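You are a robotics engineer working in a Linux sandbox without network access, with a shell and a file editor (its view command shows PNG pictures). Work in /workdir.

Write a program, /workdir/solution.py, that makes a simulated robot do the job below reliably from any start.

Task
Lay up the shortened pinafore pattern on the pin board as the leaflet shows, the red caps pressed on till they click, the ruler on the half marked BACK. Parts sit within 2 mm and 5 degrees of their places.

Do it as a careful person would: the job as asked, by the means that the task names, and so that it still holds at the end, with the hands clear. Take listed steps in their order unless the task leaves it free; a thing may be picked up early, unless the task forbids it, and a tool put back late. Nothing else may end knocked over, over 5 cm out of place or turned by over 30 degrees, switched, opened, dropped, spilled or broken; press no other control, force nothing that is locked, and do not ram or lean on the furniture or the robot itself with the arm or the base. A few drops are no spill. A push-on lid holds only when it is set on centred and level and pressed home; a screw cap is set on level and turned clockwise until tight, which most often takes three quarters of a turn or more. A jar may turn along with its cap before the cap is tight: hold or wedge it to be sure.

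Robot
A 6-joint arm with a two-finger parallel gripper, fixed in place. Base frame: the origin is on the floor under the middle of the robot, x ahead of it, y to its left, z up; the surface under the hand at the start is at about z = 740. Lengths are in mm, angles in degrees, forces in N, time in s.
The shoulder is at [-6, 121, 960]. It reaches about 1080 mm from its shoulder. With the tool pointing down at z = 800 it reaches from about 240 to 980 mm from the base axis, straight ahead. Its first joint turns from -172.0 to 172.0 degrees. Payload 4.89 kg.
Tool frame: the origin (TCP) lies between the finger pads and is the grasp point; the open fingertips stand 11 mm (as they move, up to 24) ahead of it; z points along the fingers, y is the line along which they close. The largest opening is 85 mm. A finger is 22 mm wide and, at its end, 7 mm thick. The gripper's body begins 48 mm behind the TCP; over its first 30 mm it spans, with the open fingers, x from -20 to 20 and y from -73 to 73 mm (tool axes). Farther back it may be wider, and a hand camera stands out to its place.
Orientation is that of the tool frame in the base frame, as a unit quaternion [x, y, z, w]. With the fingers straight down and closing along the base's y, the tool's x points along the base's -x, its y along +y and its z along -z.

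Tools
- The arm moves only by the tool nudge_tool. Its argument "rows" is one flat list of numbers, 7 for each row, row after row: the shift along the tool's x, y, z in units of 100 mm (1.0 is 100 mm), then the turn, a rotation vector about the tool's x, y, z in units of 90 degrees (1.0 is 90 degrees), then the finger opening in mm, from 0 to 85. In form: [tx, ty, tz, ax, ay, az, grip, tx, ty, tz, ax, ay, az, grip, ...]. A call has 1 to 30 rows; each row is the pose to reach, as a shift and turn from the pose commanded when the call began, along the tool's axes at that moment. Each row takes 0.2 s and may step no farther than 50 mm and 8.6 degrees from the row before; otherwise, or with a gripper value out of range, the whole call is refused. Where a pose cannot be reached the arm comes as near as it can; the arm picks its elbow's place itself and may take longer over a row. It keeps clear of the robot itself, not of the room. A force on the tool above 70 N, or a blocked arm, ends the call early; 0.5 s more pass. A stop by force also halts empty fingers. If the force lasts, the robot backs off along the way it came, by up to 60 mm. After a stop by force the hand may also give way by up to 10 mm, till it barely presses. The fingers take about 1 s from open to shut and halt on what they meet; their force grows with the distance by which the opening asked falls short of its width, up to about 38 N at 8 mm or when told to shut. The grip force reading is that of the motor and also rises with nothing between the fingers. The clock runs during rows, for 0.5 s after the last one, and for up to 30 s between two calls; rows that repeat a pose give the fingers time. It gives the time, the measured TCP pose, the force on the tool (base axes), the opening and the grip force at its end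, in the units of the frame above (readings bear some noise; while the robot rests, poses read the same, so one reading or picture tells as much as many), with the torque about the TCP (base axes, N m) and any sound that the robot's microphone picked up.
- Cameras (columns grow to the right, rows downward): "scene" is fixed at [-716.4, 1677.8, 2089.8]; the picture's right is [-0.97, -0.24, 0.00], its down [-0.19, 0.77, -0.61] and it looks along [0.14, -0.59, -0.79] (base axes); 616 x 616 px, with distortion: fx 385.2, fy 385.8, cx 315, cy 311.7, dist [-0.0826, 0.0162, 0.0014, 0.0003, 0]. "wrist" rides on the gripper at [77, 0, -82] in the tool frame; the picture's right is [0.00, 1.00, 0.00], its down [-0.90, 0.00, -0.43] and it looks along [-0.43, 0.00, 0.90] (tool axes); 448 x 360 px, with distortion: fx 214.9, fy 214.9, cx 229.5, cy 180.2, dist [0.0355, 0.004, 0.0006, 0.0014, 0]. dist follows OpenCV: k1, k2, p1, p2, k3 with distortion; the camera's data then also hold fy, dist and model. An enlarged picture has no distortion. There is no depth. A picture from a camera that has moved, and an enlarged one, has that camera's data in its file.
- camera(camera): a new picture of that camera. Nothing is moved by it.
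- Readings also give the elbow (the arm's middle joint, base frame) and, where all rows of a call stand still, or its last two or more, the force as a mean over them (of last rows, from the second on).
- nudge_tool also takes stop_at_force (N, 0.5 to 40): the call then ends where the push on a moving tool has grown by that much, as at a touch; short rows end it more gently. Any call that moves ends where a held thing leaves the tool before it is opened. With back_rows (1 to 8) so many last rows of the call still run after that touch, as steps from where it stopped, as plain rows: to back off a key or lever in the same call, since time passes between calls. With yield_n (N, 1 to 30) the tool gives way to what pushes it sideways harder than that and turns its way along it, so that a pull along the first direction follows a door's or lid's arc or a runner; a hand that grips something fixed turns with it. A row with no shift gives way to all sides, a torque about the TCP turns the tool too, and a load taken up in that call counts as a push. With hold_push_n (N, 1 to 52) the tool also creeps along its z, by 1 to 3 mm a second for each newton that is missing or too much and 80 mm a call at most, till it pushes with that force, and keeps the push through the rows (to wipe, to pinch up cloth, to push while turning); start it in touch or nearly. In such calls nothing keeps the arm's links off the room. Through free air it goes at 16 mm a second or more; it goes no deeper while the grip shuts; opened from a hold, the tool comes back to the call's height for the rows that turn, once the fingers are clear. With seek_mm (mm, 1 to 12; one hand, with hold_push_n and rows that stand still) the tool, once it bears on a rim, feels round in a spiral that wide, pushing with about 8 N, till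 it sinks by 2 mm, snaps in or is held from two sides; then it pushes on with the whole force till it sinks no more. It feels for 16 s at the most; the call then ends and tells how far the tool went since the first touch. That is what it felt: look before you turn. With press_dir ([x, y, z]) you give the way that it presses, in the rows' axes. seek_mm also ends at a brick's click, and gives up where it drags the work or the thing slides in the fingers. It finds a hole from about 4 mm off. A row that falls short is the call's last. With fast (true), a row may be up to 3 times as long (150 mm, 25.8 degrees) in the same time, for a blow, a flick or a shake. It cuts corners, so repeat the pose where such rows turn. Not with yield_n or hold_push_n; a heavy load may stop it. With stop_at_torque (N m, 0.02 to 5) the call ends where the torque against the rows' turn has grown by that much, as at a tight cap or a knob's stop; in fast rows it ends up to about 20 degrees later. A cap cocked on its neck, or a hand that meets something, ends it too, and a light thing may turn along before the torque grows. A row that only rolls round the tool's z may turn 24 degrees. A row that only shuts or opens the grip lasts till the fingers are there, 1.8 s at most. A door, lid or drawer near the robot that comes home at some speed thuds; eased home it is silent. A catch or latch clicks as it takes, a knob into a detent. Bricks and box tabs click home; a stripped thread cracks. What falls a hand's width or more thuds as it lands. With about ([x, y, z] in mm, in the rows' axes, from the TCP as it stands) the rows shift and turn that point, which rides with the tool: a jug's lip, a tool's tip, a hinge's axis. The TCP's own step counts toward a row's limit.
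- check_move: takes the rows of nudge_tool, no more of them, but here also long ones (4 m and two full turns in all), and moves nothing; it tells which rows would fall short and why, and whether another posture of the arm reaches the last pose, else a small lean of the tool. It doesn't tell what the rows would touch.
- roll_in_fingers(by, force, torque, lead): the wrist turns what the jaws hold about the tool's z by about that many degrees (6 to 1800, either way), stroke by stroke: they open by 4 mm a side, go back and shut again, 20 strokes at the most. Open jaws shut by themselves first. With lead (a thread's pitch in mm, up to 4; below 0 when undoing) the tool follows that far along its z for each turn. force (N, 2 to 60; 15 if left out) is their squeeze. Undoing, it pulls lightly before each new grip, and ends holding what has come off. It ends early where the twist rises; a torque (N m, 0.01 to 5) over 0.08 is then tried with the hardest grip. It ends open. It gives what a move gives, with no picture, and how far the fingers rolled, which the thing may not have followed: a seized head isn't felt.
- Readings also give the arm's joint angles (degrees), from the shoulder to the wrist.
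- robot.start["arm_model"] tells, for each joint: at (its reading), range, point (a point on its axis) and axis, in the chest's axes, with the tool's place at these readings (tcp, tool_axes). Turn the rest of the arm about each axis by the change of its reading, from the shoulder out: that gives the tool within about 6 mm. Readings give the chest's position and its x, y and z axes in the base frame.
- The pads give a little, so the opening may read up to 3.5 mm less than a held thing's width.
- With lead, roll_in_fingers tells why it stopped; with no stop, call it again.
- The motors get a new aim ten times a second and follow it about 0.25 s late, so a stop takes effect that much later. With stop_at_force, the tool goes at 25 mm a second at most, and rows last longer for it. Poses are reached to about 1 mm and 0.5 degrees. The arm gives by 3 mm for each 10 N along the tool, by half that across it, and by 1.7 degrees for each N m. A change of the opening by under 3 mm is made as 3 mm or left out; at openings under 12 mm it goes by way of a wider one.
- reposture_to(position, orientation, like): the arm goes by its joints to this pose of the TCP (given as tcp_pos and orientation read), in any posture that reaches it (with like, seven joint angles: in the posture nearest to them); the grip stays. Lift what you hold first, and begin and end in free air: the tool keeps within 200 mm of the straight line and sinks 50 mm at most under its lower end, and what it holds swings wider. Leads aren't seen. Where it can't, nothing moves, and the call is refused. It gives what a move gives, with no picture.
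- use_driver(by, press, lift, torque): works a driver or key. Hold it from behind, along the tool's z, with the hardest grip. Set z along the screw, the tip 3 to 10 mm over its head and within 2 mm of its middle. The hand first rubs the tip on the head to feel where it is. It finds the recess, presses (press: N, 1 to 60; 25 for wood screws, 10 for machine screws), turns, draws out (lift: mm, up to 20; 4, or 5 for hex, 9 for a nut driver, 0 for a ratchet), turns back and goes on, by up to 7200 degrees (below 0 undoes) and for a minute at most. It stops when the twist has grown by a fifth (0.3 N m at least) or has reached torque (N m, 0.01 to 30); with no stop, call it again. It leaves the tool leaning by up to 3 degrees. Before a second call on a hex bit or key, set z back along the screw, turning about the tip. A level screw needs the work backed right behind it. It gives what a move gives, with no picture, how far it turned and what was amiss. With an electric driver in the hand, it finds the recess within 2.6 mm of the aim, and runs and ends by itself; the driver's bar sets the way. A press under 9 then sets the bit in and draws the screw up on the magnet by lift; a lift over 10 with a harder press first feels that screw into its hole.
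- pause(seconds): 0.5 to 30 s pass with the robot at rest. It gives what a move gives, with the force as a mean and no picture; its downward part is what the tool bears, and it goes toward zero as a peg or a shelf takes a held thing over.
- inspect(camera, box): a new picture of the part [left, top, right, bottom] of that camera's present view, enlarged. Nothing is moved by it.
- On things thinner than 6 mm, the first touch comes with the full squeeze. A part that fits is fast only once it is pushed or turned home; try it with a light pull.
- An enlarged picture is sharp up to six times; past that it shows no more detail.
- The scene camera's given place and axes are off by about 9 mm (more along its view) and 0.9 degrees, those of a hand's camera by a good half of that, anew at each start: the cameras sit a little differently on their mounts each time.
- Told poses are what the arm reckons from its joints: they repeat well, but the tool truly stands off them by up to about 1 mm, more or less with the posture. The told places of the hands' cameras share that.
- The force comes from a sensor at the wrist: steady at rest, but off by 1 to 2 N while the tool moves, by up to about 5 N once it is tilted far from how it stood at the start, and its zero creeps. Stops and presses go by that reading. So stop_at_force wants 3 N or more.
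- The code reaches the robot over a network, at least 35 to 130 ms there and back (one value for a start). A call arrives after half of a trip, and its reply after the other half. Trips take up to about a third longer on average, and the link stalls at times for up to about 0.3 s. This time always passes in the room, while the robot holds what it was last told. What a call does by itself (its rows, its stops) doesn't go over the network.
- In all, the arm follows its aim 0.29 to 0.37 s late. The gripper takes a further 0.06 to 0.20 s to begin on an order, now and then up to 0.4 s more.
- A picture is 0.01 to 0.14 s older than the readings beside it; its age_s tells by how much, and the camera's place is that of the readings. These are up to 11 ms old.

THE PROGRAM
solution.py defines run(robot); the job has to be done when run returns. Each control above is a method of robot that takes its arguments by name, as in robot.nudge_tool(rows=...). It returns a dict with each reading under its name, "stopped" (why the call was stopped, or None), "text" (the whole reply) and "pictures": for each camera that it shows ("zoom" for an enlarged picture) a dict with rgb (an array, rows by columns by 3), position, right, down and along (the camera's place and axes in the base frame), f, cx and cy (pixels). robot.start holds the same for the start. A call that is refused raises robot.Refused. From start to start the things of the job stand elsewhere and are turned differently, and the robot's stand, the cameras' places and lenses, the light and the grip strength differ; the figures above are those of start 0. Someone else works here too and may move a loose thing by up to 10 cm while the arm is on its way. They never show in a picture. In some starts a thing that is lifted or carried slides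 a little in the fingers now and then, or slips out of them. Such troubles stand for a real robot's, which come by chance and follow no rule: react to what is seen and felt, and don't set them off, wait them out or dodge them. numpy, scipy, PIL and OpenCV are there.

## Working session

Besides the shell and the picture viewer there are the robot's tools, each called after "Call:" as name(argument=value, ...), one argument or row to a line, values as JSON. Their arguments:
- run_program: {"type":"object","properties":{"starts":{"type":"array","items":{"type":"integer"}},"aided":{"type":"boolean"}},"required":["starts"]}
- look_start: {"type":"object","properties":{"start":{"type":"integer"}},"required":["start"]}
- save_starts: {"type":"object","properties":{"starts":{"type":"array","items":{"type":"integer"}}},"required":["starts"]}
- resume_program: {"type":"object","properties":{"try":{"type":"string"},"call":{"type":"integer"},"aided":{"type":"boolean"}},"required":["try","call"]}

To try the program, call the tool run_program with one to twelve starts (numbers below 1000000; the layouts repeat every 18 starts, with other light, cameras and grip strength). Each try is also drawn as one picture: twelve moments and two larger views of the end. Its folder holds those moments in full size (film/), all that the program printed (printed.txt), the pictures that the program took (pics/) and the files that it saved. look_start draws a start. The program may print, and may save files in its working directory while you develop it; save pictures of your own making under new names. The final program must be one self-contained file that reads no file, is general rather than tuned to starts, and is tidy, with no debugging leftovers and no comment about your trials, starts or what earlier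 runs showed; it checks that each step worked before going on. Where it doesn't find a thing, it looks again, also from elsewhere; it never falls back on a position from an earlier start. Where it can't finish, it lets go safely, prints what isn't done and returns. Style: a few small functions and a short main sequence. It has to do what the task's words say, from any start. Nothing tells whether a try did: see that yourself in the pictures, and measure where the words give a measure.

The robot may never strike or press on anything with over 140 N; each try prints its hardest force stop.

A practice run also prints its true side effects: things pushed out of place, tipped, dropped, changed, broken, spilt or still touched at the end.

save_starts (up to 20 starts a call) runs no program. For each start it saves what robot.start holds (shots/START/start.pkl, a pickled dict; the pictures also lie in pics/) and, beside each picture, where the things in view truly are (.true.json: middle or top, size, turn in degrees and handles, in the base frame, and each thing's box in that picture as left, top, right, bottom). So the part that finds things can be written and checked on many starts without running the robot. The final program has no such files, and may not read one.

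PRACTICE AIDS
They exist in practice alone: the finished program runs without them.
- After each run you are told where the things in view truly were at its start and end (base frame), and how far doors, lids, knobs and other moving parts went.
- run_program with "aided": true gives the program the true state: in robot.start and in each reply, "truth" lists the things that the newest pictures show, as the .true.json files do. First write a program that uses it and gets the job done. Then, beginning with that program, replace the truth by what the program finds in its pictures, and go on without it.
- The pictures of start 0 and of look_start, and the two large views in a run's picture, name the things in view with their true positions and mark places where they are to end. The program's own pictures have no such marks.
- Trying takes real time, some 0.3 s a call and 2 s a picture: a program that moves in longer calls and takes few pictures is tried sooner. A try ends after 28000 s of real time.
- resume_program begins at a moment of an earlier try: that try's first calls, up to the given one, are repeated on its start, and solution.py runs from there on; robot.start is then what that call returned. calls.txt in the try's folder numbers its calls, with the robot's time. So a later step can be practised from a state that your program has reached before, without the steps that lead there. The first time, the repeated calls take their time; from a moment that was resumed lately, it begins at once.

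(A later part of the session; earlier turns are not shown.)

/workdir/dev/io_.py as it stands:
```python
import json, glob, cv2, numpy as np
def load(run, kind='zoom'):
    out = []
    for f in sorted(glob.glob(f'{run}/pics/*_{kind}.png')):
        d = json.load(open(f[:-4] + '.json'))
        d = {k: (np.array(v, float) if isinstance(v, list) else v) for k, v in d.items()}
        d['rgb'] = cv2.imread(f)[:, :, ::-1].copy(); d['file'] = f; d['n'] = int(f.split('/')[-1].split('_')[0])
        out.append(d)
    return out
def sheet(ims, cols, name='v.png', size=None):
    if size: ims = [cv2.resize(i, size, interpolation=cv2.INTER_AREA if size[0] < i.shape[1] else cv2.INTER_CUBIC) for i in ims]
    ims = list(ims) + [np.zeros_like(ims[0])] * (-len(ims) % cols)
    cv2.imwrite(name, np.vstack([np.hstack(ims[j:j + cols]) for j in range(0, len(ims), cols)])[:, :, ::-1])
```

```bash
cd /workdir && cat src/c_vision.py src/d_arm.py
```

```text
# ---------------------------------------------------------------- measuring in pictures

def fingertip(opening):
    """How far the fingertips stand ahead of the TCP at this opening."""
    return np.interp(opening, (0, 16, 30, 50, 70, 85), (24.2, 24.3, 23.5, 21, 16.3, 11))


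class View:
    """An undistorted picture of the hand camera, with the hand's pose and opening."""

    def __init__(self, picture, tool, opening):
        self.rgb = cv2.GaussianBlur(picture['rgb'].astype(np.float32), (0, 0), 0.7)
        self.f, self.centre = picture['f'], np.array([picture['cx'], picture['cy']])
        self.told = pose(picture['position'])
        axes = np.c_[picture['right'], picture['down'], picture['along']]
        self.told[:3, :3] = Rotation.from_matrix(axes).as_matrix()
        self.camera, self.tool, self.opening = self.told, tool, opening

    def project(self, points):
        local = carry(inv(self.camera), points)
        return self.centre + self.f * local[:, :2] / np.maximum(local[:, 2:], 1)

    def colours(self, pixels):
        pixels = pixels.astype(np.float32)
        return cv2.remap(self.rgb, pixels[..., 0], pixels[..., 1], cv2.INTER_LINEAR, borderMode=cv2.BORDER_REPLICATE)

    def shows(self, points):
        """Which points are inside the picture and not behind the gripper."""
        pixels = self.project(points)
        clear = np.all((pixels > 4) & (pixels < np.array(self.rgb.shape[1::-1]) - 5), axis=1)
        eye = carry(inv(self.tool), self.camera[:3, 3])
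        rays = carry(inv(self.tool), points) - eye
        for x in (13, 6, 0, -6, -12):
            part = (x - eye[0]) / np.minimum(rays[:, 0], -1e-6)
            y, back = abs(eye[1] + part * rays[:, 1]), fingertip(self.opening) - eye[2] - part * rays[:, 2]
            side = y - self.opening / 2
            finger = (back > -2) & (side > -1.5) & (side < 10 + 0.6 * np.maximum(back - 8, 0))
            clear &= ~((part < 1) & (finger | (back > 42) & (side < 45)))
        return clear


def covered(view, points, things):
    """Which points are hidden behind one of the (shape, pose) things."""
    hidden = np.zeros(len(points), bool)
    for shape, at in things:
        eye, local = carry(inv(at), view.camera[:3, 3]), carry(inv(at), points)
        layers = [(shape.outline * 1.05, z) for z in ((CAP_HEIGHT, 9, 0) if shape.kind == 'cap' else (shape.thick,))]
        for outline, z in layers + [(ring(9, 12)[:, :2], z) for z in (20, 10) if shape.bodies is KNOB]:
            part = (z - eye[2]) / (local[:, 2] - eye[2])
            hidden |= (part < 1) & inside(outline, (eye + part[:, None] * (local - eye))[:, :2])
    return hidden


def edge_gaps(view, shape, at, reach, things=()):
    """Looks for the shape's edges within `reach` mm of where the pose puts them.

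    Gives the edge points, the directions across the edges and how far off each
    edge was found; NaN where none was.
    """
    eye = view.camera[:3, 3]
    points, ways = shape.edges(carry(inv(at), eye))
    points, ways = carry(at, points), ways @ at[:3, :3].T
    keep = view.shows(points) & ~covered(view, points, things)
    points, ways = points[keep], ways[keep]
    if not len(points):
        return points, ways, np.zeros(0)
    across = unit(np.cross(points - eye, ways))
    pixels = view.project(points)
    run = unit(view.project(points + 0.1 * ways) - pixels)
    normal = run[:, ::-1] * [1, -1]
    scale = np.sum((view.project(points + 0.1 * across) - pixels) * normal, axis=1) * 10
    width = np.maximum(reach * abs(scale), 1.5)
    steps = np.arange(-np.ceil(width.max()) - 2, np.ceil(width.max()) + 2.1, 0.5)
    lines = pixels[:, None] + steps[:, None] * normal[:, None]
    profile = sum(view.colours(lines + side * run[:, None]) for side in (-1.5, 0, 1.5)) / 3
    slope = np.linalg.norm(profile[:, 2:] - profile[:, :-2], axis=2)
    before, here, after, steps = slope[:, :-2], slope[:, 1:-1], slope[:, 2:], steps[2:-2]
    peaks = (here >= before) & (here > after) & (here > 4) & (abs(steps) <= width[:, None])
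    merit = peaks * np.sqrt(here) * np.exp(-(steps / width[:, None]) ** 2)
    best = np.arange(len(points)), merit.argmax(axis=1)
    bend = np.maximum(2 * here - before - after, 1e-6)[best]
    gaps = (steps[best[1]] + 0.25 * (after - before)[best] / bend) / scale
    return points, across, np.where(peaks[best], gaps, np.nan)


def support(views, shape, at, things=(), within=0.5):
    """The share of the shape's visible edges that the pictures show in their place."""
    gaps = np.concatenate([edge_gaps(view, shape, at, within * 1.5, things)[2] for view in views])
    return np.sum(abs(gaps) < within) / max(len(gaps), 25)


def fit(views, shape, at, reach=4.0, slack=(20, 20, 20, 20, 20, 20), things=(), mount=None):
    """Moves the pose till the shape's edges lie on those in the pictures.

    `slack` is how far the pose may be off, along and about the base axes. With
    `mount`, the camera's error on its mount is fitted too, and set in place.
    """
    first, size = at, 6 if mount is None else 12
    stiff = 1 / np.r_[slack[:3], np.radians(slack[3:]), 20, 20, 20, np.radians([2, 2, 2])][:size]
    for width in np.geomspace(reach, 0.7, 8).tolist() + [0.7]:
        drift = np.r_[at[:3, 3] - first[:3, 3], np.radians(turn_of(at @ inv(first))), np.zeros(6)][:size]
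        rows, goals = [np.diag(stiff)], [-drift * stiff]
        for view in views:
            points, across, gaps = edge_gaps(view, shape, at, width, things)
            points, across, gaps = (values[np.isfinite(gaps)] for values in (points, across, gaps))
            weight = 1 / np.hypot(0.3 * width, gaps) / max(1, 1.5 * width) / 2
            axes, eye = view.camera[:3, :3], view.camera[:3, 3]
            slopes = np.c_[across, np.cross(points - at[:3, 3], across),
                           -across @ axes, -np.cross(points - eye, across) @ axes]
            rows.append(slopes[:, :size] * weight[:, None])
            goals.append(gaps * weight)
        step = np.linalg.lstsq(np.vstack(rows), np.concatenate(goals), rcond=None)[0]
        at = pose(at[:3, 3] + step[:3], np.degrees(step[3:6])) @ pose(-at[:3, 3]) @ at
        if mount is not None:
            mount[:] = mount @ pose(step[6:9], np.degrees(step[9:]))
            for view in views:
                view.camera = view.told @ mount
    return at


# ---------------------------------------------------------------- the arm

SHOULDER, ARM_OFFSET, WRIST_LINK, HAND_LENGTH, FULL_STRETCH = np.array([60, 0, 960]), 134, 100, 242, 813
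DOWNWARD, WIDE_OPEN, FINGER_HALF = spin(y=180), 85.0, 11.0

Posture = collections.namedtuple('Posture', 'swing stretch roll wrist')


def posture(tool):
    """The first joint's angle, the arm's stretch, the last joint's angle and the wrist's two joints at this pose."""
    wrist = tool[:3, 3] - HAND_LENGTH * tool[:3, 2] - SHOULDER
    swing = np.arctan2(wrist[1], wrist[0]) - np.arcsin(min(1, ARM_OFFSET / np.hypot(*wrist[:2])))
    hinge = np.array([-np.sin(swing), np.cos(swing), 0])
    joints = np.array([wrist, wrist - WRIST_LINK * unit(np.cross(tool[:3, 2], hinge))])
    stretch = np.linalg.norm(joints[1] - ARM_OFFSET * hinge)
    return Posture(np.degrees(swing), stretch, bearing((hinge @ tool[:3, 1], hinge @ tool[:3, 0])), joints + SHOULDER)


def in_reach(tool, spare=0.0):
    stance = posture(tool)
    return 240 < stance.stretch < FULL_STRETCH - spare and abs(stance.roll) < 166


def coordinates(tool):
    """Position, lean and yaw of a pose; the yaw counts the way the last joint can go."""
    axis = np.cross([0, 0, -1], tool[:3, 2])
    lean = unit(axis) * (180 - tilt_of(tool))
    yaw, stance = bearing((pose(turn=-lean) @ tool @ DOWNWARD)[:3, 0]), posture(tool)
    return np.r_[tool[:3, 3], lean, yaw + 360 * round((stance.swing - stance.roll - yaw) / 360)]


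def line(start, goal, step):
    """Poses on the straight way to the goal, at most `step` mm and 7 degrees apart."""
    first, way = coordinates(start), coordinates(goal) - coordinates(start)
    count = int(max(np.linalg.norm(way[:3]) / step, (np.linalg.norm(way[3:6]) + abs(way[6])) / 7)) + 1
    stops = first + np.outer(np.arange(1, count + 1) / count, way)
    return [pose(stop[:3], stop[3:6]) @ spin(z=stop[6]) @ DOWNWARD for stop in stops]


class Arm:
    """Moves the hand and takes its pictures. `held` is the part in the fingers and its pose there."""

    def __init__(self, robot):
        self.robot, self.grip, self.held, self.heard = robot, WIDE_OPEN, None, ''
        self.read(robot.start)
        self.lens = View(robot.start['pictures']['wrist'], self.at, self.opening)
        self.bracket = inv(self.at) @ self.lens.told
        self.mount = np.eye(4)

    def read(self, reply):
        self.at = pose(reply['tcp_pos'], Rotation.from_quat(reply['orientation']).as_rotvec(degrees=True))
        self.opening, self.force = reply['grip_width'], np.array(reply['wrist_force'])
        self.heard += reply['text']
        return reply

    def follow(self, poses, **options):
        """Goes through the poses; tells whether it was stopped on the way."""
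        for first in range(0, len(poses), 30):
            steps = [inv(self.at) @ goal for goal in poses[first:first + 30]]
            rows = [float(value) for step in steps for value in (*step[:3, 3] / 100, *turn_of(step) / 90, self.grip)]
            if self.read(self.robot.nudge_tool(rows=rows, **options))['stopped'] is not None:
                return True
        return False

    def go(self, poses):
        if self.follow(poses) or np.linalg.norm(self.at[:3, 3] - poses[-1][:3, 3]) > 10:
            raise Trouble('the hand did not get to its place')

    def feel(self, goal, force, step=2.0):
        """Goes slowly to the pose, till it pushes with that force; gives how far it fell short."""
        self.follow(line(self.at, goal, step), stop_at_force=force)
        return np.linalg.norm(self.at[:3, 3] - goal[:3, 3])

    def settle(self, goal):
        """Goes to the pose in free air, as closely as the joints allow."""
        for _ in range(3):
            if np.linalg.norm(self.at[:3, 3] - goal[:3, 3]) > 0.45 or np.linalg.norm(turn_of(inv(self.at) @ goal)) > 0.3:
                self.go(line(self.at, goal, 30))

    def above(self, tool, floor):
        """The pose, raised as far as it takes to keep the hand and what it holds over the floor."""
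        tips = np.c_[box(2 * FINGER_HALF, self.opening + 16), np.full(4, fingertip(0))]
        points = np.vstack([tips, ring(50, 8, -78), ring(25, 8, -72, (80, 0))])
        if self.held:
            points = np.vstack([points, carry(self.held[1], self.held[0].surface())])
        return raised(tool, max(0, floor - carry(tool, points)[:, 2].min()))

    def rise(self, floor):
        clear = self.above(self.at, floor)
        if clear[2, 3] > self.at[2, 3] + 3:
            self.go(line(self.at, clear, 25))

    def travel(self, goal, floor, opening=None):
        """Goes up, across over the floor and down to the pose, and sets the opening on the way across."""
        self.rise(floor)
        self.grip = opening or self.grip
        way = [self.above(tool, floor) for tool in line(self.at, self.above(goal, floor), 35)]
        self.go(way)
        if way[-1][2, 3] > goal[2, 3] + 1:
            self.go(line(self.at, goal, 25))

    def set_grip(self, opening):
        self.grip = float(opening)
        self.follow([self.at] * 3)

    def rest(self):
        self.read(self.robot.pause(seconds=0.5))

    def look(self, points=None):
        """A picture that frames the points, or the camera's whole view."""
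        size = np.array(self.lens.rgb.shape[1::-1], float)
        low, span = np.zeros(2), size
        if points is not None:
            self.lens.camera = self.at @ self.bracket @ self.mount
            pixels = np.clip(self.lens.project(points), 0, size)
            span = size * np.clip(np.max((np.ptp(pixels, axis=0) + 16) / size), 1 / 5, 1)
            low = np.clip((pixels.min(axis=0) + pixels.max(axis=0) - span) / 2, 0, size - span)
        reply = self.robot.inspect(camera='wrist', box=[int(value) for value in (*low, *(low + span))])
        view = View(reply['pictures']['zoom'], self.at, self.opening)
        view.camera = view.told @ self.mount
        return view

    def viewpoint(self, target, distance, yaw=None, slant=11.0, aside=0.0):
        """A pose from which the camera sees the target clear of the fingers, more aslant if it is far."""
        yaw = bearing(target - SHOULDER) if yaw is None else yaw
        for angle in np.arange(slant, 60, 3):
            camera = pose(target, (0, 0, yaw)) @ spin(y=-angle) @ pose((0, aside, distance))
            tool = camera @ spin(y=11) @ DOWNWARD @ pose(-self.bracket[:3, 3])
            if in_reach(tool, 3):
                return tool
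        return None
```

```bash
cd /workdir && cat src/e_search.py src/f_bench.py
```

```text
# ---------------------------------------------------------------- finding things

def disc(size):
    return cv2.getStructuringElement(cv2.MORPH_ELLIPSE, (int(size) | 1,) * 2)


def opened(mask, size):
    return cv2.morphologyEx(mask.astype(np.uint8), cv2.MORPH_OPEN, disc(size)) > 0


def is_red(rgb):
    return (rgb[..., 0] > 1.75 * rgb[..., 1]) & (rgb[..., 0] > rgb[..., 1] + 20) & (rgb[..., 1] < 1.55 * rgb[..., 2] + 4)


def colour_marks(rgb, cell):
    """Where a picture shows the mat, the board, a dark knob, a red cap, or yellow and brown parts."""
    red, green, blue = rgb.transpose(2, 0, 1)
    around = cv2.morphologyEx(green, cv2.MORPH_CLOSE, disc(27 / cell))
    mat = (green > 1.2 * red + 2) & (green > blue)
    warm = (red > 1.55 * blue) & (green > 1.2 * blue) & (red > green)
    slate = ~mat & (red < 1.35 * blue) & (green < 1.25 * np.median(green[mat] if mat.any() else 0))
    return {'mat': mat, 'slate': slate, 'knob': opened((green < 0.68 * around) & ~mat & ~is_red(rgb), 8 / cell),
            'warm': opened(warm, 10 / cell), 'red': opened(is_red(rgb), 6 / cell)}


def board_only(view):
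    """A copy of the view that shows nothing but the area of the board."""
    plain = copy.copy(view)
    area = opened(~opened(~colour_marks(view.rgb, 3)['slate'], 11), 25)
    plain.rgb = cv2.GaussianBlur(np.dstack([area * np.float32(255)] * 3), (0, 0), 1)
    return plain


def rectangle(points):
    """The middle, the long and short side and the long side's direction of the box round the points."""
    middle, sides, yaw = cv2.minAreaRect(points.astype(np.float32))
    return middle, sorted(sides)[::-1], yaw + 90 * (sides[0] < sides[1])


def level(height):
    return lambda xy: np.full(len(xy), height - PLATE)


def edge_directions(rgb):
    """The edges of a picture as complex numbers of twice their angle, of length 1 where they are clear."""
    light = np.log(rgb + 25)
    slope = cv2.Sobel(light, -1, 0, 1) + 1j * cv2.Sobel(light, -1, 1, 0)
    field = np.sum(slope ** 2, axis=2) / (np.sum(abs(slope) ** 2, axis=2) + 0.12 ** 2)
    return cv2.GaussianBlur(field.real, (0, 0), 1.2) + 1j * cv2.GaussianBlur(field.imag, (0, 0), 1.2)


class Chart:
    """Pictures laid flat on the ground, as if seen from straight above."""

    def __init__(self, views, middle, half_size, ground, cell=1.0):
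        self.corner, self.cell, self.ground = np.array(middle[:2]) - half_size, cell, ground
        self.cells = self.corner + cell * np.indices((2 * np.array(half_size) / cell).astype(int)).transpose(1, 2, 0)
        flat = self.cells.reshape(-1, 2)
        points, shape = np.c_[flat, ground(flat) + PLATE], self.cells.shape[:2]
        self.field, self.marks, best = np.zeros(shape, np.complex64), {}, np.zeros(shape)
        for view in views:
            rgb = view.colours(view.project(points).reshape(*shape, 2))
            seen = view.shows(points).reshape(shape)
            rays = view.camera[:3, 3] - points
            merit = seen * (view.f * rays[:, 2] ** 2 / np.linalg.norm(rays, axis=1) ** 3).reshape(shape)
            self.field, best = np.where(merit > best, edge_directions(rgb), self.field), np.maximum(merit, best)
            for name, mask in colour_marks(rgb, cell).items():
                self.marks[name] = self.marks.get(name, False) | mask & seen

    def near(self, point, radius):
        return np.linalg.norm(self.cells - point[:2], axis=2) < radius

    def blobs(self, mask, least_area):
        """The places of the cells of each patch of the mask."""
        count, labels, stats, _ = cv2.connectedComponentsWithStats(mask.astype(np.uint8))
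        return [self.cells[labels == i] for i in range(1, count) if stats[i, 4] * self.cell ** 2 >= least_area]

    def lying(self, xy, yaw=0.0):
        return pose((*xy, self.ground(np.array([xy]))[0]), (0, 0, yaw))

    def matches(self, shape, where, count=4):
        """The best (score, pose) pairs of the shape's outline, with its origin within the mask."""
        spots = 2 * np.argwhere(where[::2, ::2])
        margin = int(shape.radius / self.cell) + 2
        field = np.pad(self.field, margin)
        starts = (spots + margin) @ [field.shape[1], 1]
        rim, out = shape.rim[:, :2] @ [1, 1j] / self.cell, shape.out[:, :2] @ [1, 1j]
        yaws = np.arange(0, 360, 2.5)
        scores = np.zeros((len(yaws), len(spots)))
        for row, turn in zip(scores, np.exp(1j * np.radians(yaws))):
            offsets = (np.round((rim * turn).real) * field.shape[1] + np.round((rim * turn).imag)).astype(int)
            row[:] = (field.take(starts[:, None] + offsets) @ np.conj(out * turn).astype(np.complex64) ** 2).real
        found = []
        while len(spots) and len(found) < count and scores.max() > 0:
            row, spot = np.unravel_index(scores.argmax(), scores.shape)
            found.append((scores[row, spot] / len(rim), self.lying(self.cells[tuple(spots[spot])], yaws[row])))
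            scores[:, np.linalg.norm(spots - spots[spot], axis=1) * self.cell < 20] = 0
        return found

    def sightings(self, shape, where):
        """The (score, pose) pairs of places where this part may lie."""
        if shape.kind == 'cap':
            return [(0.5, self.lying(cells.mean(axis=0))) for cells in self.blobs(self.marks['red'] & where, 90)]
        mark = self.marks['warm' if shape.kind in ('strip', 'bar') else 'knob']
        return self.matches(shape, where & (cv2.dilate(mark.astype(np.uint8), disc(9)) > 0))


def crossing(eyes, points):
    """The point nearest to the lines of sight from the eyes through the points."""
    across = [np.eye(3) - np.outer(way, way) for way in unit(np.array(points) - eyes)]
    return np.linalg.solve(sum(across), sum(matrix @ eye for matrix, eye in zip(across, eyes)))


def best_fit(views, shape, starts, things=(), slack=(20, 20, 20, 20, 20, 20)):
    """The best supported (support, pose) pair of the fits from these starts."""
    best = (0.0, starts[0])
    for start in starts:
        at = fit(views, shape, fit(views, shape, start, 5, slack, things), 1.5, slack, things)
        best = max(best, (support(views, shape, at, things), at), key=lambda pair: pair[0])
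        if best[0] > 0.9:
            break
    return best


def measure(views, shape, near):
    """The (support, pose) pair of a part that lies anyhow near that pose, from two close views."""
    seen = []
    for view in views:
        chart = Chart([view], near[:3, 3], [shape.radius + 35] * 2, level(near[2, 3] + PLATE))
        found = chart.sightings(shape, chart.near(near[:3, 3], 35))
        if not found:
            return 0.0, near
        seen.append(max(found, key=lambda pair: pair[0] - np.linalg.norm((pair[1] - near)[:3, 3]) / 1000)[1])
    middle = crossing([view.camera[:3, 3] for view in views], [at[:3, 3] + [0, 0, PLATE] for at in seen])
    if shape.kind == 'cap':
        turns, below = [np.eye(4)] + [spin(z=yaw) @ spin(y=90) for yaw in range(0, 180, 30)], CAP_HEIGHT / 2
    else:
        yaws = bearing(seen[0][:3, 0]) + np.array([0, 180] if shape.kind == 'strip' else [0])
        tilts = [np.zeros(3), *ring(7, 4), *ring(18, 8), *ring(32, 8)]
        turns, below = [pose(turn=tilt) @ spin(z=yaw) for tilt in tilts for yaw in yaws], shape.thick
    return best_fit(views, shape, [pose(middle) @ turn @ pose((0, 0, -below)) for turn in turns])


def shows_bore(views, face):
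    """Whether the cap's face at this pose is dark in its middle."""
    shades = []
    for radius in (2.0, 5.6):
        points = carry(face, ring(radius, 12))
        upper = points[np.argsort(points[:, 2])[-4:]]
        shades.append(np.median([view.colours(view.project(upper)[None])[0, :, 0] for view in views]))
    return shades[0] < 0.72 * shades[1]


# ---------------------------------------------------------------- the work bench

TABLE_GUESS = 740.0


class Bench:
    """What is known of the table: the mat, the board, the parts laid up and the loose ones."""

    def __init__(self, arm):
        self.arm, self.parts, self.laid, self.loose = arm, the_parts(), [], []
        self.table, self.mat, self.mat_outline, self.board = TABLE_GUESS, None, None, None

    def place_of(self, part):
        return self.board @ pose((0, 0, BOARD_THICK)) @ part.seat

    def on_board(self):
        return [(part, self.place_of(part)) for part in self.laid]

    def ground(self, xy):
        """The height of the table, mat or board at these places."""
        height = np.full(len(xy), self.table)
        for at, outline, top in ((self.mat, self.mat_outline, MAT_THICK),
                                 (self.board, BOARD.outline, MAT_THICK + BOARD_THICK)):
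            local = (xy - at[:2, 3]) @ at[:2, :2]
            height[np.all(abs(local) < outline.max(axis=0), axis=1)] = self.table + top
        return height

    def floor(self):
        """The height above which nothing on the table is in the way."""
        return self.table + 62

    def has_room(self, tool):
        """Whether the wrist stays clear of the table, of the leaflet behind the mat and of what is beside the table."""
        if self.mat is None:
            return True
        x, y, z = carry(inv(self.mat), posture(tool).wrist).T
        return bool(np.all((x < 200) & (abs(y) < 600) & (z > 110)))

    def obstacles(self, around, but=None):
        """Points on all that is near that place, except on the loose part at the pose `but`."""
        cells = np.vstack([grid(around, 50, 2), grid(around, 220, 8)])
        rim = along_outline(self.mat_outline, 2)[0]
        across, up = grid((0, 0), 240, 6).T
        leaflet = np.c_[self.mat_outline[:, 0].max() + 15 + (up + 240) * 0.4, across, (up + 240) * 0.6]
        things = [(BOARD, self.board)] + self.on_board() + [item for item in self.loose if item[1] is not but]
        points = np.vstack([np.c_[cells, self.ground(cells)], carry(self.mat, leaflet),
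                            carry(self.mat, np.c_[rim, np.full(len(rim), MAT_THICK)]),
                            *(carry(at, shape.surface()) for shape, at in things)])
        return points[np.linalg.norm(points[:, :2] - around[:2], axis=1) < 220]

    def free_spot(self, part, near):
        """A level and empty place within easy reach, not far from `near`."""
        spots = carry(self.mat, [(x, y, 0) for x in (-260, -70, 0, 70) for y in range(-330, 331, 30)])[:, :2]
        strain = np.maximum(abs(np.linalg.norm(spots - SHOULDER[:2], axis=1) - 520) - 80, 0)
        for spot in spots[np.argsort(np.linalg.norm(spots - near[:2], axis=1) + 10 * strain)]:
            points = self.obstacles(spot)
            heights = points[np.linalg.norm(points[:, :2] - spot, axis=1) < max(part.radius + 8, 60), 2]
            if np.ptp(heights) < 1:
                return pose((*spot, heights[0]))
        raise Trouble('there is no free place on the table')

    def view_of(self, target, radius, distance, **stance):
        """A picture of what lies within `radius` of the target, or None if the arm cannot get there."""
        tool = self.arm.viewpoint(np.array(target, float), distance, **stance)
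        if tool is None or not self.has_room(tool):
            return None
        self.arm.travel(tool, self.floor() + 10, None if self.arm.held else WIDE_OPEN)
        self.arm.rest()
        return self.arm.look(target + ring(radius, 4))

    def close_views(self, target, radius):
        """Two pictures from near by and from different sides."""
        views = []
        for aside in (-55, 55, 0, -110, 110):
            view = self.view_of(target, radius, 190, aside=aside)
            views += [view] * (view is not None)
            if len(views) == 2:
                return views
        raise Trouble('the camera cannot get near enough')

    def spot_board(self, target):
        """The board's rough pose, if it shows in a picture taken over that place."""
        for _ in range(3):
            view = self.view_of((*target, self.table), 600, 450)
            if view is None:
                break
            chart = Chart([view], target, (450, 450), level(self.table + MAT_THICK + BOARD_THICK), 2.5)
            patches = chart.blobs(opened(chart.marks['slate'], 9), 15000)
            if not patches:
                break
            target, sides, yaw = rectangle(max(patches, key=len))
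            if np.allclose(sides, (320, 250), atol=30):
                return pose((*target, self.table + MAT_THICK), (0, 0, yaw))
        return None

    def calibrate(self, board):
        """Fits the board and the camera's mount to views from all round; the pins tell its ends apart."""
        outward, mount, slack = bearing(board[:3, 3] - SHOULDER), np.eye(4), (30, 30, 30, 0.1, 0.1, 5)
        stances = ((0, 11), (0, 38), (-40, 5), (-110, 20), (-40, 30), (10, -12), (55, 25), (110, 15))
        views = [self.view_of(board[:3, 3] + [0, 0, 20], 170, 270, yaw=outward + turn, slant=slant)
                 for turn, slant in stances]
        views = [view for view in views if view is not None]
        areas = [board_only(view) for view in views]
        for reach in (40, 8):
            board = fit(areas, BOARD, levelled(board), reach, slack, mount=mount)
        for view in views:
            view.camera = view.told @ mount
        board = max((board, board @ spin(z=180)), key=lambda at: support(views, BOARD, at, within=2))
        for reach in (4, 2, 1.5):
            board = fit(views, BOARD, levelled(board), reach, slack, mount=mount)
        if len(views) >= 4 and support(views, BOARD, board) > 0.5:
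            self.board, self.arm.mount, self.table = board, mount, board[2, 3] - MAT_THICK

    def find_board(self):
        for target in ((650, 300), (600, 100), (550, 500), (450, 250), (750, 250)):
            rough = self.spot_board(target)
            if rough is not None:
                self.calibrate(rough)
            if self.board is not None:
                return
        raise Trouble('the pin board was not found')

    def find_mat(self, views):
        """The mat's pose, with x pointing away from the robot, and its outline."""
        chart = Chart(views, self.board[:3, 3], (400, 650), level(self.table + MAT_THICK), 2.0)
        middle, sides, yaw = rectangle(np.vstack(chart.blobs(opened(chart.marks['mat'], 3), 8000)))
        self.mat, self.mat_outline = pose((*middle, self.table), (0, 0, yaw % 180 - 90)), box(*sides[::-1])

    def survey(self, slant=11.0):
        """Looks over the whole table and notes where the loose parts lie."""
        middle = self.board[:3, 3] if self.mat is None else self.mat[:3, 3]
        views = []
        for column, y in enumerate(np.arange(-450, 451, 225)):
            for x in (-290, -100, 90)[::(-1) ** column]:
                target = np.array([middle[0] + x, middle[1] + y, self.table])
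                views.append(self.view_of(target, 165, 330, slant=slant))
        self.take_stock([view for view in views if view is not None])

    def take_stock(self, views):
        if self.mat is None:
            self.find_mat(views)
        chart = Chart(views, self.mat[:3, 3] - [90, 0, 0], (340, 620), self.ground)
        local = (chart.cells - self.mat[:2, 3]) @ self.mat[:2, :2]
        where = (local[..., 0] < self.mat_outline[:, 0].max() + 15) | (abs(local[..., 1]) > 240)
        for part, at in self.on_board():
            where &= ~chart.near(at[:3, 3], 14)
        wanted = [part for part in self.parts if part not in self.laid]
        missing = collections.Counter(part.model for part in wanted)
        models = {part.model: part for part in wanted}.values()
        found = [(score, part, at) for part in models for score, at in chart.sightings(part, where) if score > 0.15]
        self.loose = []
        for _, part, at in sorted(found, key=lambda item: -item[0]):
            taken = any(inside(other.outline, carry(inv(its), [at[:3, 3]])[:, :2])[0] for other, its in self.loose)
            if part.kind == 'cap' or missing[part.model] > 0 and not taken:
                self.loose.append((part, at))
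                missing[part.model] -= 1

    def forget(self, at):
        self.loose = [item for item in self.loose if item[1] is not at]

    def right_way_up(self, views, cap, at):
        """The cap's pose with its z from the bore to the top, and its y level."""
        at = at if at[2, 2] > 0 else at @ ON_ITS_HEAD
        if tilt_of(at) > 50:
            for end in sorted((at, at @ ON_ITS_HEAD), key=lambda end: end[:3, 2] @ (end[:3, 3] - SHOULDER)):
                view = self.view_of(end[:3, 3], 28, 190, yaw=bearing(-end[:3, 2]), slant=45)
                if view is not None:
                    views, at = [view], fit(views + [view], cap, end, 2)
                    break
        if shows_bore(views, at @ ON_ITS_HEAD):
            at = at @ ON_ITS_HEAD
        return at @ spin(z=bearing(-at[2, :2]))

    def examine(self, part, near):
        """The exact pose of a loose part that was seen near that pose, or None."""
        views = self.close_views(near[:3, 3] + [0, 0, 5], part.radius + 26)
        share, at = measure(views, part, near)
        if share < 0.6 or any(np.linalg.norm((at - its)[:3, 3]) < 5 for other, its in self.on_board()):
            return None
        return self.right_way_up(views, part, at) if part.kind == 'cap' else at

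    def find(self, part):
        """The pose of a loose part of this make; looks over the table again if it is not where it was seen."""
        for slant in (None, 11, 24):
            if slant:
                self.survey(slant)
            for near in [at for other, at in self.loose if other.model == part.model]:
                self.forget(near)
                at = self.examine(part, near)
                if at is not None:
                    self.loose.append((part, at))
                    return at
        raise Trouble(f'the {part.name} was not found')

    def track_board(self, views, things):
        """Fits the board anew; tells whether the pictures show it where it was."""
        at = fit(views, BOARD, self.board, 3, (3, 3, 0.7, 0.02, 0.02, 0.7), things)
        shown = support(views, BOARD, at, things) > 0.45
        self.board = at if shown else self.board
        return shown

    def sighting_in_place(self, part):
        """The pose of the part as seen from its place, or None if it does not show there."""
        views = self.close_views(self.place_of(part)[:3, 3], max(part.radius + 26, 60))
        others = [item for item in self.on_board() if item[0] is not part]
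        self.track_board(views, others + [(part, self.place_of(part))])
        share, at = best_fit(views, part, [raised(self.place_of(part), up) for up in (0, 4, 8)], others)
        return inv(self.place_of(part)) @ at if share > 0.5 else None
```

```bash
cd /workdir && cat src/g_grasp.py src/h_steps.py; cat dev/trace.py dev/dv.py
```

```text
# ---------------------------------------------------------------- choosing a grasp

Grasp = collections.namedtuple('Grasp', 'tool width opening cost')
Move = collections.namedtuple('Move', 'grasp start goal')


def pinch(width, yaw, lean, low, aside):
    """The TCP's pose for a thing at the origin, with the fingertips' lowest corners `low` over its underside."""
    tips = (aside, 0, low + FINGER_HALF * abs(np.sin(np.radians(lean))))
    return spin(z=yaw) @ pose(tips) @ spin(y=lean) @ DOWNWARD @ pose((0, 0, -fingertip(width)))


def pinches(width, height, yaws, lows, shifts=(0,), resting=np.eye(4)):
    """Grasps that are aimed at a point this high, for a thing that rests in that pose."""
    leans = (0, 10, -10, 20, -20, 30, -30, 35, -35, 40, -40, 45, 50)
    for yaw, lean, low, shift, play in itertools.product(yaws, leans, lows, shifts, (6, 3)):
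        aside = (low + FINGER_HALF * abs(np.sin(np.radians(lean))) - height) * np.tan(np.radians(lean)) + shift
        cost = abs(lean) / 8 + (low - lows[0]) / 2 + abs(shift) / 3 + (6 - play) / 2
        yield Grasp(inv(resting) @ pinch(width, yaw, lean, low, aside), width, width + 2 * play, cost)


def turning_pinches():
    """Slanted grasps of a cap that clear the table both where it stands and where it lies."""
    for resting, slant, side in itertools.product((np.eye(4), ON_ITS_HEAD), (35, 45, 55), (1, -1)):
        aside = FINGER_HALF * np.cos(np.radians(slant)) + 1.6 - CAP_RADIUS
        tool = inv(resting) @ pinch(2 * CAP_RADIUS, 0, side * slant, 1.6, side * aside)
        yield Grasp(tool, 2 * CAP_RADIUS, 2 * CAP_RADIUS + 12, 0)


def grasps(part):
    if part.kind == 'bar':
        return [*pinches(18, 4, (90,), (1.6, 3.2), (0, 8, -8)), *pinches(56, 4, (0,), (1.6, 3.2), (0, 5, -5))]
    if part.kind == 'cap':
        shifts, width = (0, 5, -5), 2 * CAP_RADIUS
        return [*pinches(width, CAP_HEIGHT / 2, (0,), (2.5, 6, 10.5), shifts), *turning_pinches(),
                *pinches(width, CAP_RADIUS, (0, 180), (1.6, 3.5), shifts, ON_ITS_SIDE),
                *pinches(CAP_HEIGHT, CAP_RADIUS, (90, 270), (1.6, 3.5), shifts, ON_ITS_SIDE)]
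    return list(pinches(15, KNOB_TOP - 3, bearing(part.holes[1] - part.holes[0]) + np.arange(0, 360, 15), (6, 10)))


def clearance(tool, grasp, points):
    """How near the points come to the fingers, the gripper's body or the camera; below 0 where they are in the way."""
    x, y, z = carry(inv(tool), points).T
    back = fingertip(grasp.width) - z
    outside = abs(y) - np.minimum(grasp.opening / 2 + 7 + 0.7 * np.maximum(back - 12, 0), 75)
    fingers = np.maximum.reduce([-3 * back, abs(x) - FINGER_HALF - 0.4 * np.clip(back - 30, 0, 25), outside])
    body = np.maximum(z + 72, np.hypot(x, y) - 52)
    camera = np.maximum.reduce([z + 70, abs(x - 55) - 52, abs(y) - 28])
    return np.minimum.reduce([fingers, body, camera]).min()


def easiest(bench, grasp, poses, points):
    """The (cost, pose) pair of the part's pose at which this grasp is easiest; the cost is infinite if it suits none."""
    best = (np.inf, None)
    for at in poses:
        tool = at @ grasp.tool
        cost = ((180 - tilt_of(tool)) / 22) ** 2
        if tilt_of(tool) > 120 and cost < best[0] and in_reach(tool) and bench.has_room(tool):
            stance = posture(tool)
            cost += (stance.roll / 140) ** 4 + max(0, stance.stretch - 803) / 4
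            room = clearance(tool, grasp, points) if cost < best[0] else 0
            if room > 0.8:
                best = min(best, (cost + max(0, 4.5 - room), at), key=lambda pair: pair[0])
    return best


def beside(part, at, points):
    """The points without those of the pins in the part's holes."""
    local = carry(inv(at), points)
    return points[(local[:, 2] < 2) | (np.linalg.norm(local[:, None, :2] - part.holes[:, :2], axis=2).min(axis=1) > 4.5)]


def plan(bench, part, at, goals, most_lean=180):
    """The best move that takes the part from its pose to one of the goals, or None."""
    near_start, near_goal = (beside(part, end, bench.obstacles(end[:3, 3], at)) for end in (at, goals[0]))
    least, move = np.inf, None
    for grasp in sorted(grasps(part), key=lambda grasp: grasp.cost):
        hidden = max(0, -carry(inv(grasp.tool), part.holes)[:, 0].min()) / 60
        if grasp.cost + hidden < least and 180 - tilt_of(grasp.tool) <= most_lean:
            taking, start = easiest(bench, grasp, part.alike(at), near_start)
            leaving, goal = easiest(bench, grasp, goals if start is not None else [], near_goal)
            if grasp.cost + hidden + taking + leaving < least:
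                least, move = grasp.cost + hidden + taking + leaving, Move(grasp, start, goal)
    return move


def plan_regrasp(bench, part, at):
    """A move that sets the part down where it is easier to take: upright, or else a cap on its side."""
    spot = bench.free_spot(part, at[:3, 3])
    for resting in (np.eye(4), ON_ITS_SIDE)[:1 + (part.kind == 'cap')]:
        goals = [spot @ spin(z=yaw) @ resting @ spin(z=half) for yaw in range(0, 360, 15)
                 for half in ((0, 180) if resting is ON_ITS_SIDE else (0,))]
        move = plan(bench, part, at, goals)
        if move is not None:
            return move
    raise Trouble(f'there is no way to take the {part.name}')


# ---------------------------------------------------------------- the steps

HOVER = 45.0


def pick(bench, part, at, move):
    """Takes the part, after a last look that it is still there, and lifts it."""
    arm, grasp = bench.arm, move.grasp
    tool = move.start @ grasp.tool
    arm.travel(tool @ pose((0, 0, -36)), bench.floor(), grasp.opening)
    arm.settle(tool @ pose((0, 0, -36)))
    arm.rest()
    if support([arm.look(carry(at, part.surface()))], part, at, within=1.6) < 0.5:
        raise Trouble(f'the {part.name} is no longer where it was')
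    short = arm.feel(tool, 5)
    if short > 3:
        raise Trouble(f'the fingers met something on their way to the {part.name}')
    arm.set_grip(grasp.width - 8)
    if not grasp.width - 4.5 < arm.opening < grasp.width + 2.5:
        raise Trouble(f'the fingers did not get hold of the {part.name}')
    arm.held = part, inv(arm.at) @ move.start
    bench.forget(at)
    if arm.feel(raised(arm.at, 24), 15, 4) > 5:
        raise Trouble(f'the {part.name} did not come free')


def let_go(bench, opening):
    """Opens the fingers and draws them back."""
    arm = bench.arm
    arm.set_grip(opening)
    arm.held = None
    arm.go(line(arm.at, arm.at @ pose((0, 0, -25)), 8))


def set_down(bench, goal, opening):
    """Sets the held part down on a free place."""
    arm = bench.arm
    part, held = arm.held
    arm.travel(raised(goal, 14) @ inv(held), bench.floor())
    arm.feel(raised(goal, -2) @ inv(held), 4, 1.2)
    bench.loose.insert(0, (part, arm.at @ held))
    let_go(bench, opening)


def fetch(bench, part):
    """Takes the part so that it can go on its pins, setting it down in between as often as that takes."""
    for _ in range(5):
        at = bench.find(part)
        move = plan(bench, part, at, part.alike(bench.place_of(part)), 12 if part.kind == 'cap' else 22)
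        if move is not None:
            pick(bench, part, at, move)
            return move
        move = plan_regrasp(bench, part, at)
        pick(bench, part, at, move)
        set_down(bench, move.goal, move.grasp.opening)
    raise Trouble(f'no grasp of the {part.name} fits its place')


def measure_held(bench):
    """Measures the held part in the fingers, and the pins under it."""
    arm = bench.arm
    part, held = arm.held
    arm.rest()
    at = arm.at @ held
    view = arm.look(carry(at, part.surface()) * 1.0)
    share, at = best_fit([view], part, [at], slack=(10, 10, 0.7, 3, 3, 10) if part.kind == 'cap' else (10,) * 6)
    if share < 0.55:
        raise Trouble(f'the {part.name} does not show in the fingers')
    arm.held = part, inv(arm.at) @ at
    if not bench.track_board([arm.look(bench.place_of(part)[:3, 3] + ring(130, 8))], bench.on_board() + [(part, at)]):
        raise Trouble('the pin board is no longer where it was')


def align(bench, turn):
    """Brings the held part straight over its pins; gives the TCP's pose at which it will be in its place."""
    arm = bench.arm
    part = arm.held[0]
    for look in range(4):
        seated = bench.place_of(part) @ turn @ inv(arm.held[1])
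        hover = raised(seated, HOVER - part.seat[2, 3])
        off = np.linalg.norm(carry(hover @ arm.held[1], part.holes) - carry(arm.at @ arm.held[1], part.holes), axis=1)
        if look == 0:
            arm.travel(hover, bench.floor())
        arm.settle(hover)
        if look and off.max() < 1.5:
            return seated
        measure_held(bench)
    raise Trouble(f'the {part.name} does not come to rest over its pins')


def put_on_pins(bench, move):
    arm = bench.arm
    part = arm.held[0]
    turn = inv(bench.place_of(part)) @ move.goal
    for _ in range(3):
        seated = align(bench, turn)
        arm.feel(raised(seated, -1.5), 5, 1.5)
        if part.kind == 'cap':
            arm.heard = ''
            arm.feel(raised(seated, -13), 38, 0.8)
        if arm.at[2, 3] - seated[2, 3] < 3.2:
            return let_go(bench, move.grasp.opening)
        arm.feel(raised(arm.at, HOVER - part.seat[2, 3] - (arm.at - seated)[2, 3]), 15, 4)
    raise Trouble(f'the {part.name} does not go down on its pins')


def sits_right(bench, part):
    off = bench.sighting_in_place(part)
    return off is not None and np.linalg.norm(carry(off, part.holes) - part.holes, axis=1).max() < 3.5


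def recover(bench):
    """Frees the hand after a mishap: what is still in it goes to a free place."""
    arm = bench.arm
    if arm.held and arm.opening > arm.grip + 2.5:
        part = arm.held[0]
        at = levelled(arm.at @ arm.held[1])
        set_down(bench, bench.free_spot(part, at[:3, 3]) @ pose(-at[:3, 3]) @ at, arm.opening + 10)
    arm.held = None
    arm.rise(bench.floor())


def lay_up(bench, part):
    """Puts the part in its place and checks it there, beginning anew after each mishap."""
    for _ in range(2):
        try:
            put_on_pins(bench, fetch(bench, part))
            if sits_right(bench, part):
                return bench.laid.append(part)
            bench.loose.insert(0, (part, bench.place_of(part)))
            raise Trouble(f'the {part.name} does not sit right')
        except Trouble as trouble:
            print(f'Trying again: {trouble}.')
            recover(bench)
    raise Trouble(f'the {part.name} could not be laid up')


def run(robot):
    bench = Bench(Arm(robot))
    try:
        bench.find_board()
        bench.survey()
        for part in bench.parts:
            lay_up(bench, part)
        print('The pattern is laid up.')
    except Trouble as trouble:
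        print(f'Stopped: {trouble}. Not done:', ', '.join(part.name for part in bench.parts if part not in bench.laid))
    bench.arm.rise(bench.floor() + 60)


# ---- dev tracing
import pickle, time, functools
np.set_printoptions(precision=2, suppress=True, linewidth=170)
_log = open('trace.txt', 'w'); _views = []; _n = [0]; _B = []
def _p(*a): print(f'[{_n[0]}]', *a, file=_log, flush=True)
def _p6(T): return None if T is None else np.r_[T[:3,3], turn_of(T)]
def _wrap(owner, name, before=None, after=None):
    f = getattr(owner, name) if owner else globals()[name]
    @functools.wraps(f)
    def g(*a, **k):
        if before: before(*a, **k)
        try: r = f(*a, **k)
        except Trouble as e:
            if not getattr(e, 'seen', 0): _p('TROUBLE in', name, e); e.seen = 1
            raise
        if after: after(r, *a, **k)
        return r
    setattr(owner, name, g) if owner else globals().__setitem__(name, g)
def _pack(v):
    d = dict(v.__dict__); d['rgb'] = v.rgb.round().astype(np.uint8); return d
def _read(r, arm, reply):
    extra = [l for l in reply['text'].splitlines() if not l.startswith(('time','tcp_pos','orientation','wrist_','joint','elbow','chest','truth','grasp_f','grip_w','mean','stopped in row'))]
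    st = reply.get('stopped')
    if st and 'as much as was asked' not in st or extra: _p('   reply:', (st or '')[:90], '|', ' / '.join(extra)[:300])
_wrap(Arm, 'read', after=_read)
def _look(v, arm, *a): v.n = len(_views); _views.append(_pack(v))
_wrap(Arm, 'look', after=_look)
_wrap(Arm, 'feel', after=lambda r, arm, goal, force, *a: _p(f'   feel {force}: short {r:.1f} d', arm.at[:3,3]-goal[:3,3], 'F', arm.force))
_wrap(Arm, 'set_grip', after=lambda r, arm, o: _p(f'   grip {o} -> {arm.opening} F', arm.force))
_wrap(Arm, 'go')
_fits = []
def _bf(r, views, shape, starts, things=(), slack=None):
    _fits.append((shape.name, [v.n for v in views], r[1], [(s.name, a) for s, a in things]))
    _p(f'   fit#{len(_fits)-1} {shape.name} views {[v.n for v in views]} share {r[0]:.2f} at', _p6(r[1])[:3], f'tilt {tilt_of(r[1]):.1f} vs start', _p6(inv(starts[0]) @ r[1]))
_wrap(None, 'best_fit', after=_bf)
_prev = [None]
def _tb(r, b, views, things):
    _fits.append(('pin board', [v.n for v in views], b.board, [(s.name, a) for s, a in things]))
    _p(f'   board#{len(_fits)-1} {r} share {support(views, BOARD, b.board, things):.2f}', _p6(b.board)[[0,1,2,5]])
_wrap(Bench, 'track_board', after=_tb)
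_wrap(Bench, 'find_board', after=lambda r, b: (_B.append(b), _p('board', _p6(b.board), 'mount', _p6(b.arm.mount))))
_wrap(Bench, 'survey', after=lambda r, b, *a: _p('survey', [(p.model, at[:2,3].round().tolist()) for p, at in b.loose]))
_wrap(Bench, 'sighting_in_place', after=lambda r, b, p: _p('  in place', p.name, _p6(r)))
def _pick(b, part, at, m):
    g = m.grasp; a = m.start @ g.tool
    _p(f'  pick {part.name} at', at[:3,3].round(1), f'tilt {tilt_of(at):.0f} lean {180-tilt_of(g.tool):.0f} w {g.width}/{g.opening} tooltilt {180-tilt_of(a):.0f} j6 {posture(a).roll:.0f} st {posture(a).stretch:.0f} ->', m.goal[:3,3].round())
_wrap(None, 'pick', before=_pick)
_wrap(None, 'lay_up', before=lambda b, p: _p('==', p.name))
for _f in ('set_down', 'fetch', 'measure_held', 'align', 'put_on_pins', 'recover'): _wrap(None, _f)
_run = run
class _Robot:
    def __init__(s, r): s.r = r; s.start = r.start; s.Refused = r.Refused
    def __getattr__(s, k):
        f = getattr(s.r, k)
        def g(**kw):
            _n[0] += 1; return f(**kw)
        return g
def run(robot):
    try: _run(_Robot(robot))
    finally: pickle.dump(dict(views=_views, fits=_fits), open('trace.pkl', 'wb'))
import sys, glob
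sys.path.insert(0, '/workdir/dev')
from io_ import *
for f in sorted(glob.glob('/workdir/src/[a-y]_*.py')): exec(compile(open(f).read(), f, 'exec'))
np.set_printoptions(precision=2, suppress=True, linewidth=170)
NOM = np.eye(4); NOM[:3,:3] = np.c_[[0,1,0],[-0.903,0,-0.4297],[-0.4297,0,0.903]]; NOM[:3,3] = [76.8,0,-81.2]
def mkview(d, mount=np.eye(4), opening=85):
    v = View(d, None, opening); v.tool = v.told @ inv(NOM); v.camera = v.told @ mount; v.n = d.get('n'); return v
def p6(T): return np.r_[T[:3,3], turn_of(T)]
def draw(v, items, k=2):
    im = cv2.resize(v.rgb.clip(0,255).astype(np.uint8), None, fx=k, fy=k, interpolation=cv2.INTER_CUBIC)
    for it in items:
        sh, at = it[:2]
        pts, ac, g = edge_gaps(v, sh, at, 0.75, it[2] if len(it) > 2 else ())
        if len(pts):
            for (x, y), e in zip(v.project(pts), g):
                cv2.circle(im, (int(round((x+.5)*k-.5)), int(round((y+.5)*k-.5))), 1, (0,255,255) if abs(e) < 0.5 else (255,0,255), -1)
    return im
import pickle
def unpick(d):
    v = View.__new__(View); v.__dict__.update(d); v.rgb = v.rgb.astype(np.float32); return v
def lin(V, shape, at, f, names, reach=1.2, free=True):
    A=[];b=[]
    for v in V:
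        p, ac, g = edge_gaps(v, shape, at, reach); ok=np.isfinite(g)
        if not ok.any(): continue
        l = carry(inv(at), p[ok]); n = ac[ok] @ at[:3,:3]
        cols=[np.sum(x*n,1) for x in f(l)]
        A.append(np.c_[np.array(cols).T, n, np.cross(l,n)/50] if free else np.array(cols).T); b.append(g[ok])
    A=np.vstack(A); b=np.concatenate(b); w=np.ones(len(b))
    for i in range(10):
        x=np.linalg.lstsq(np.vstack([A*w[:,None],np.eye(A.shape[1])*1.0]),np.r_[b*w,np.zeros(A.shape[1])],rcond=None)[0]; w=1/np.hypot(0.15,A@x-b)
    print('   ',{k:round(float(v),2) for k,v in zip(names,x)}, 'mad', np.median(abs(A@x-b)).round(3), len(b))
def surveys():
    out = {}
    for f in sorted(glob.glob('/workdir/runs/01[1-4]_start*/survey.pkl')): out[int(f.split('start')[1].split('/')[0])] = f
    return dict(sorted(out.items()))
SH = {p.name: p for p in the_parts()}; SH['pin board'] = BOARD
def show_fits(run, idx, cols=3, name='v.png', which=None):
    d = pickle.load(open(f'/workdir/runs/{run}/trace.pkl','rb')); ims = []
    for i in idx:
        n, vs, at, th = d['fits'][i]
        for k in (vs if which is None else vs[:which]):
            ims.append(draw(unpick(d['views'][k]), [(SH[n], at, [(SH[a], b) for a, b in th])], 1))
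    sheet(ims, cols, name, (448,358))
def show_views(run, idx, cols=3, name='v.png'):
    d = pickle.load(open(f'/workdir/runs/{run}/trace.pkl','rb'))
    sheet([d['views'][k]['rgb'] for k in idx], cols, name, (448,358))
```

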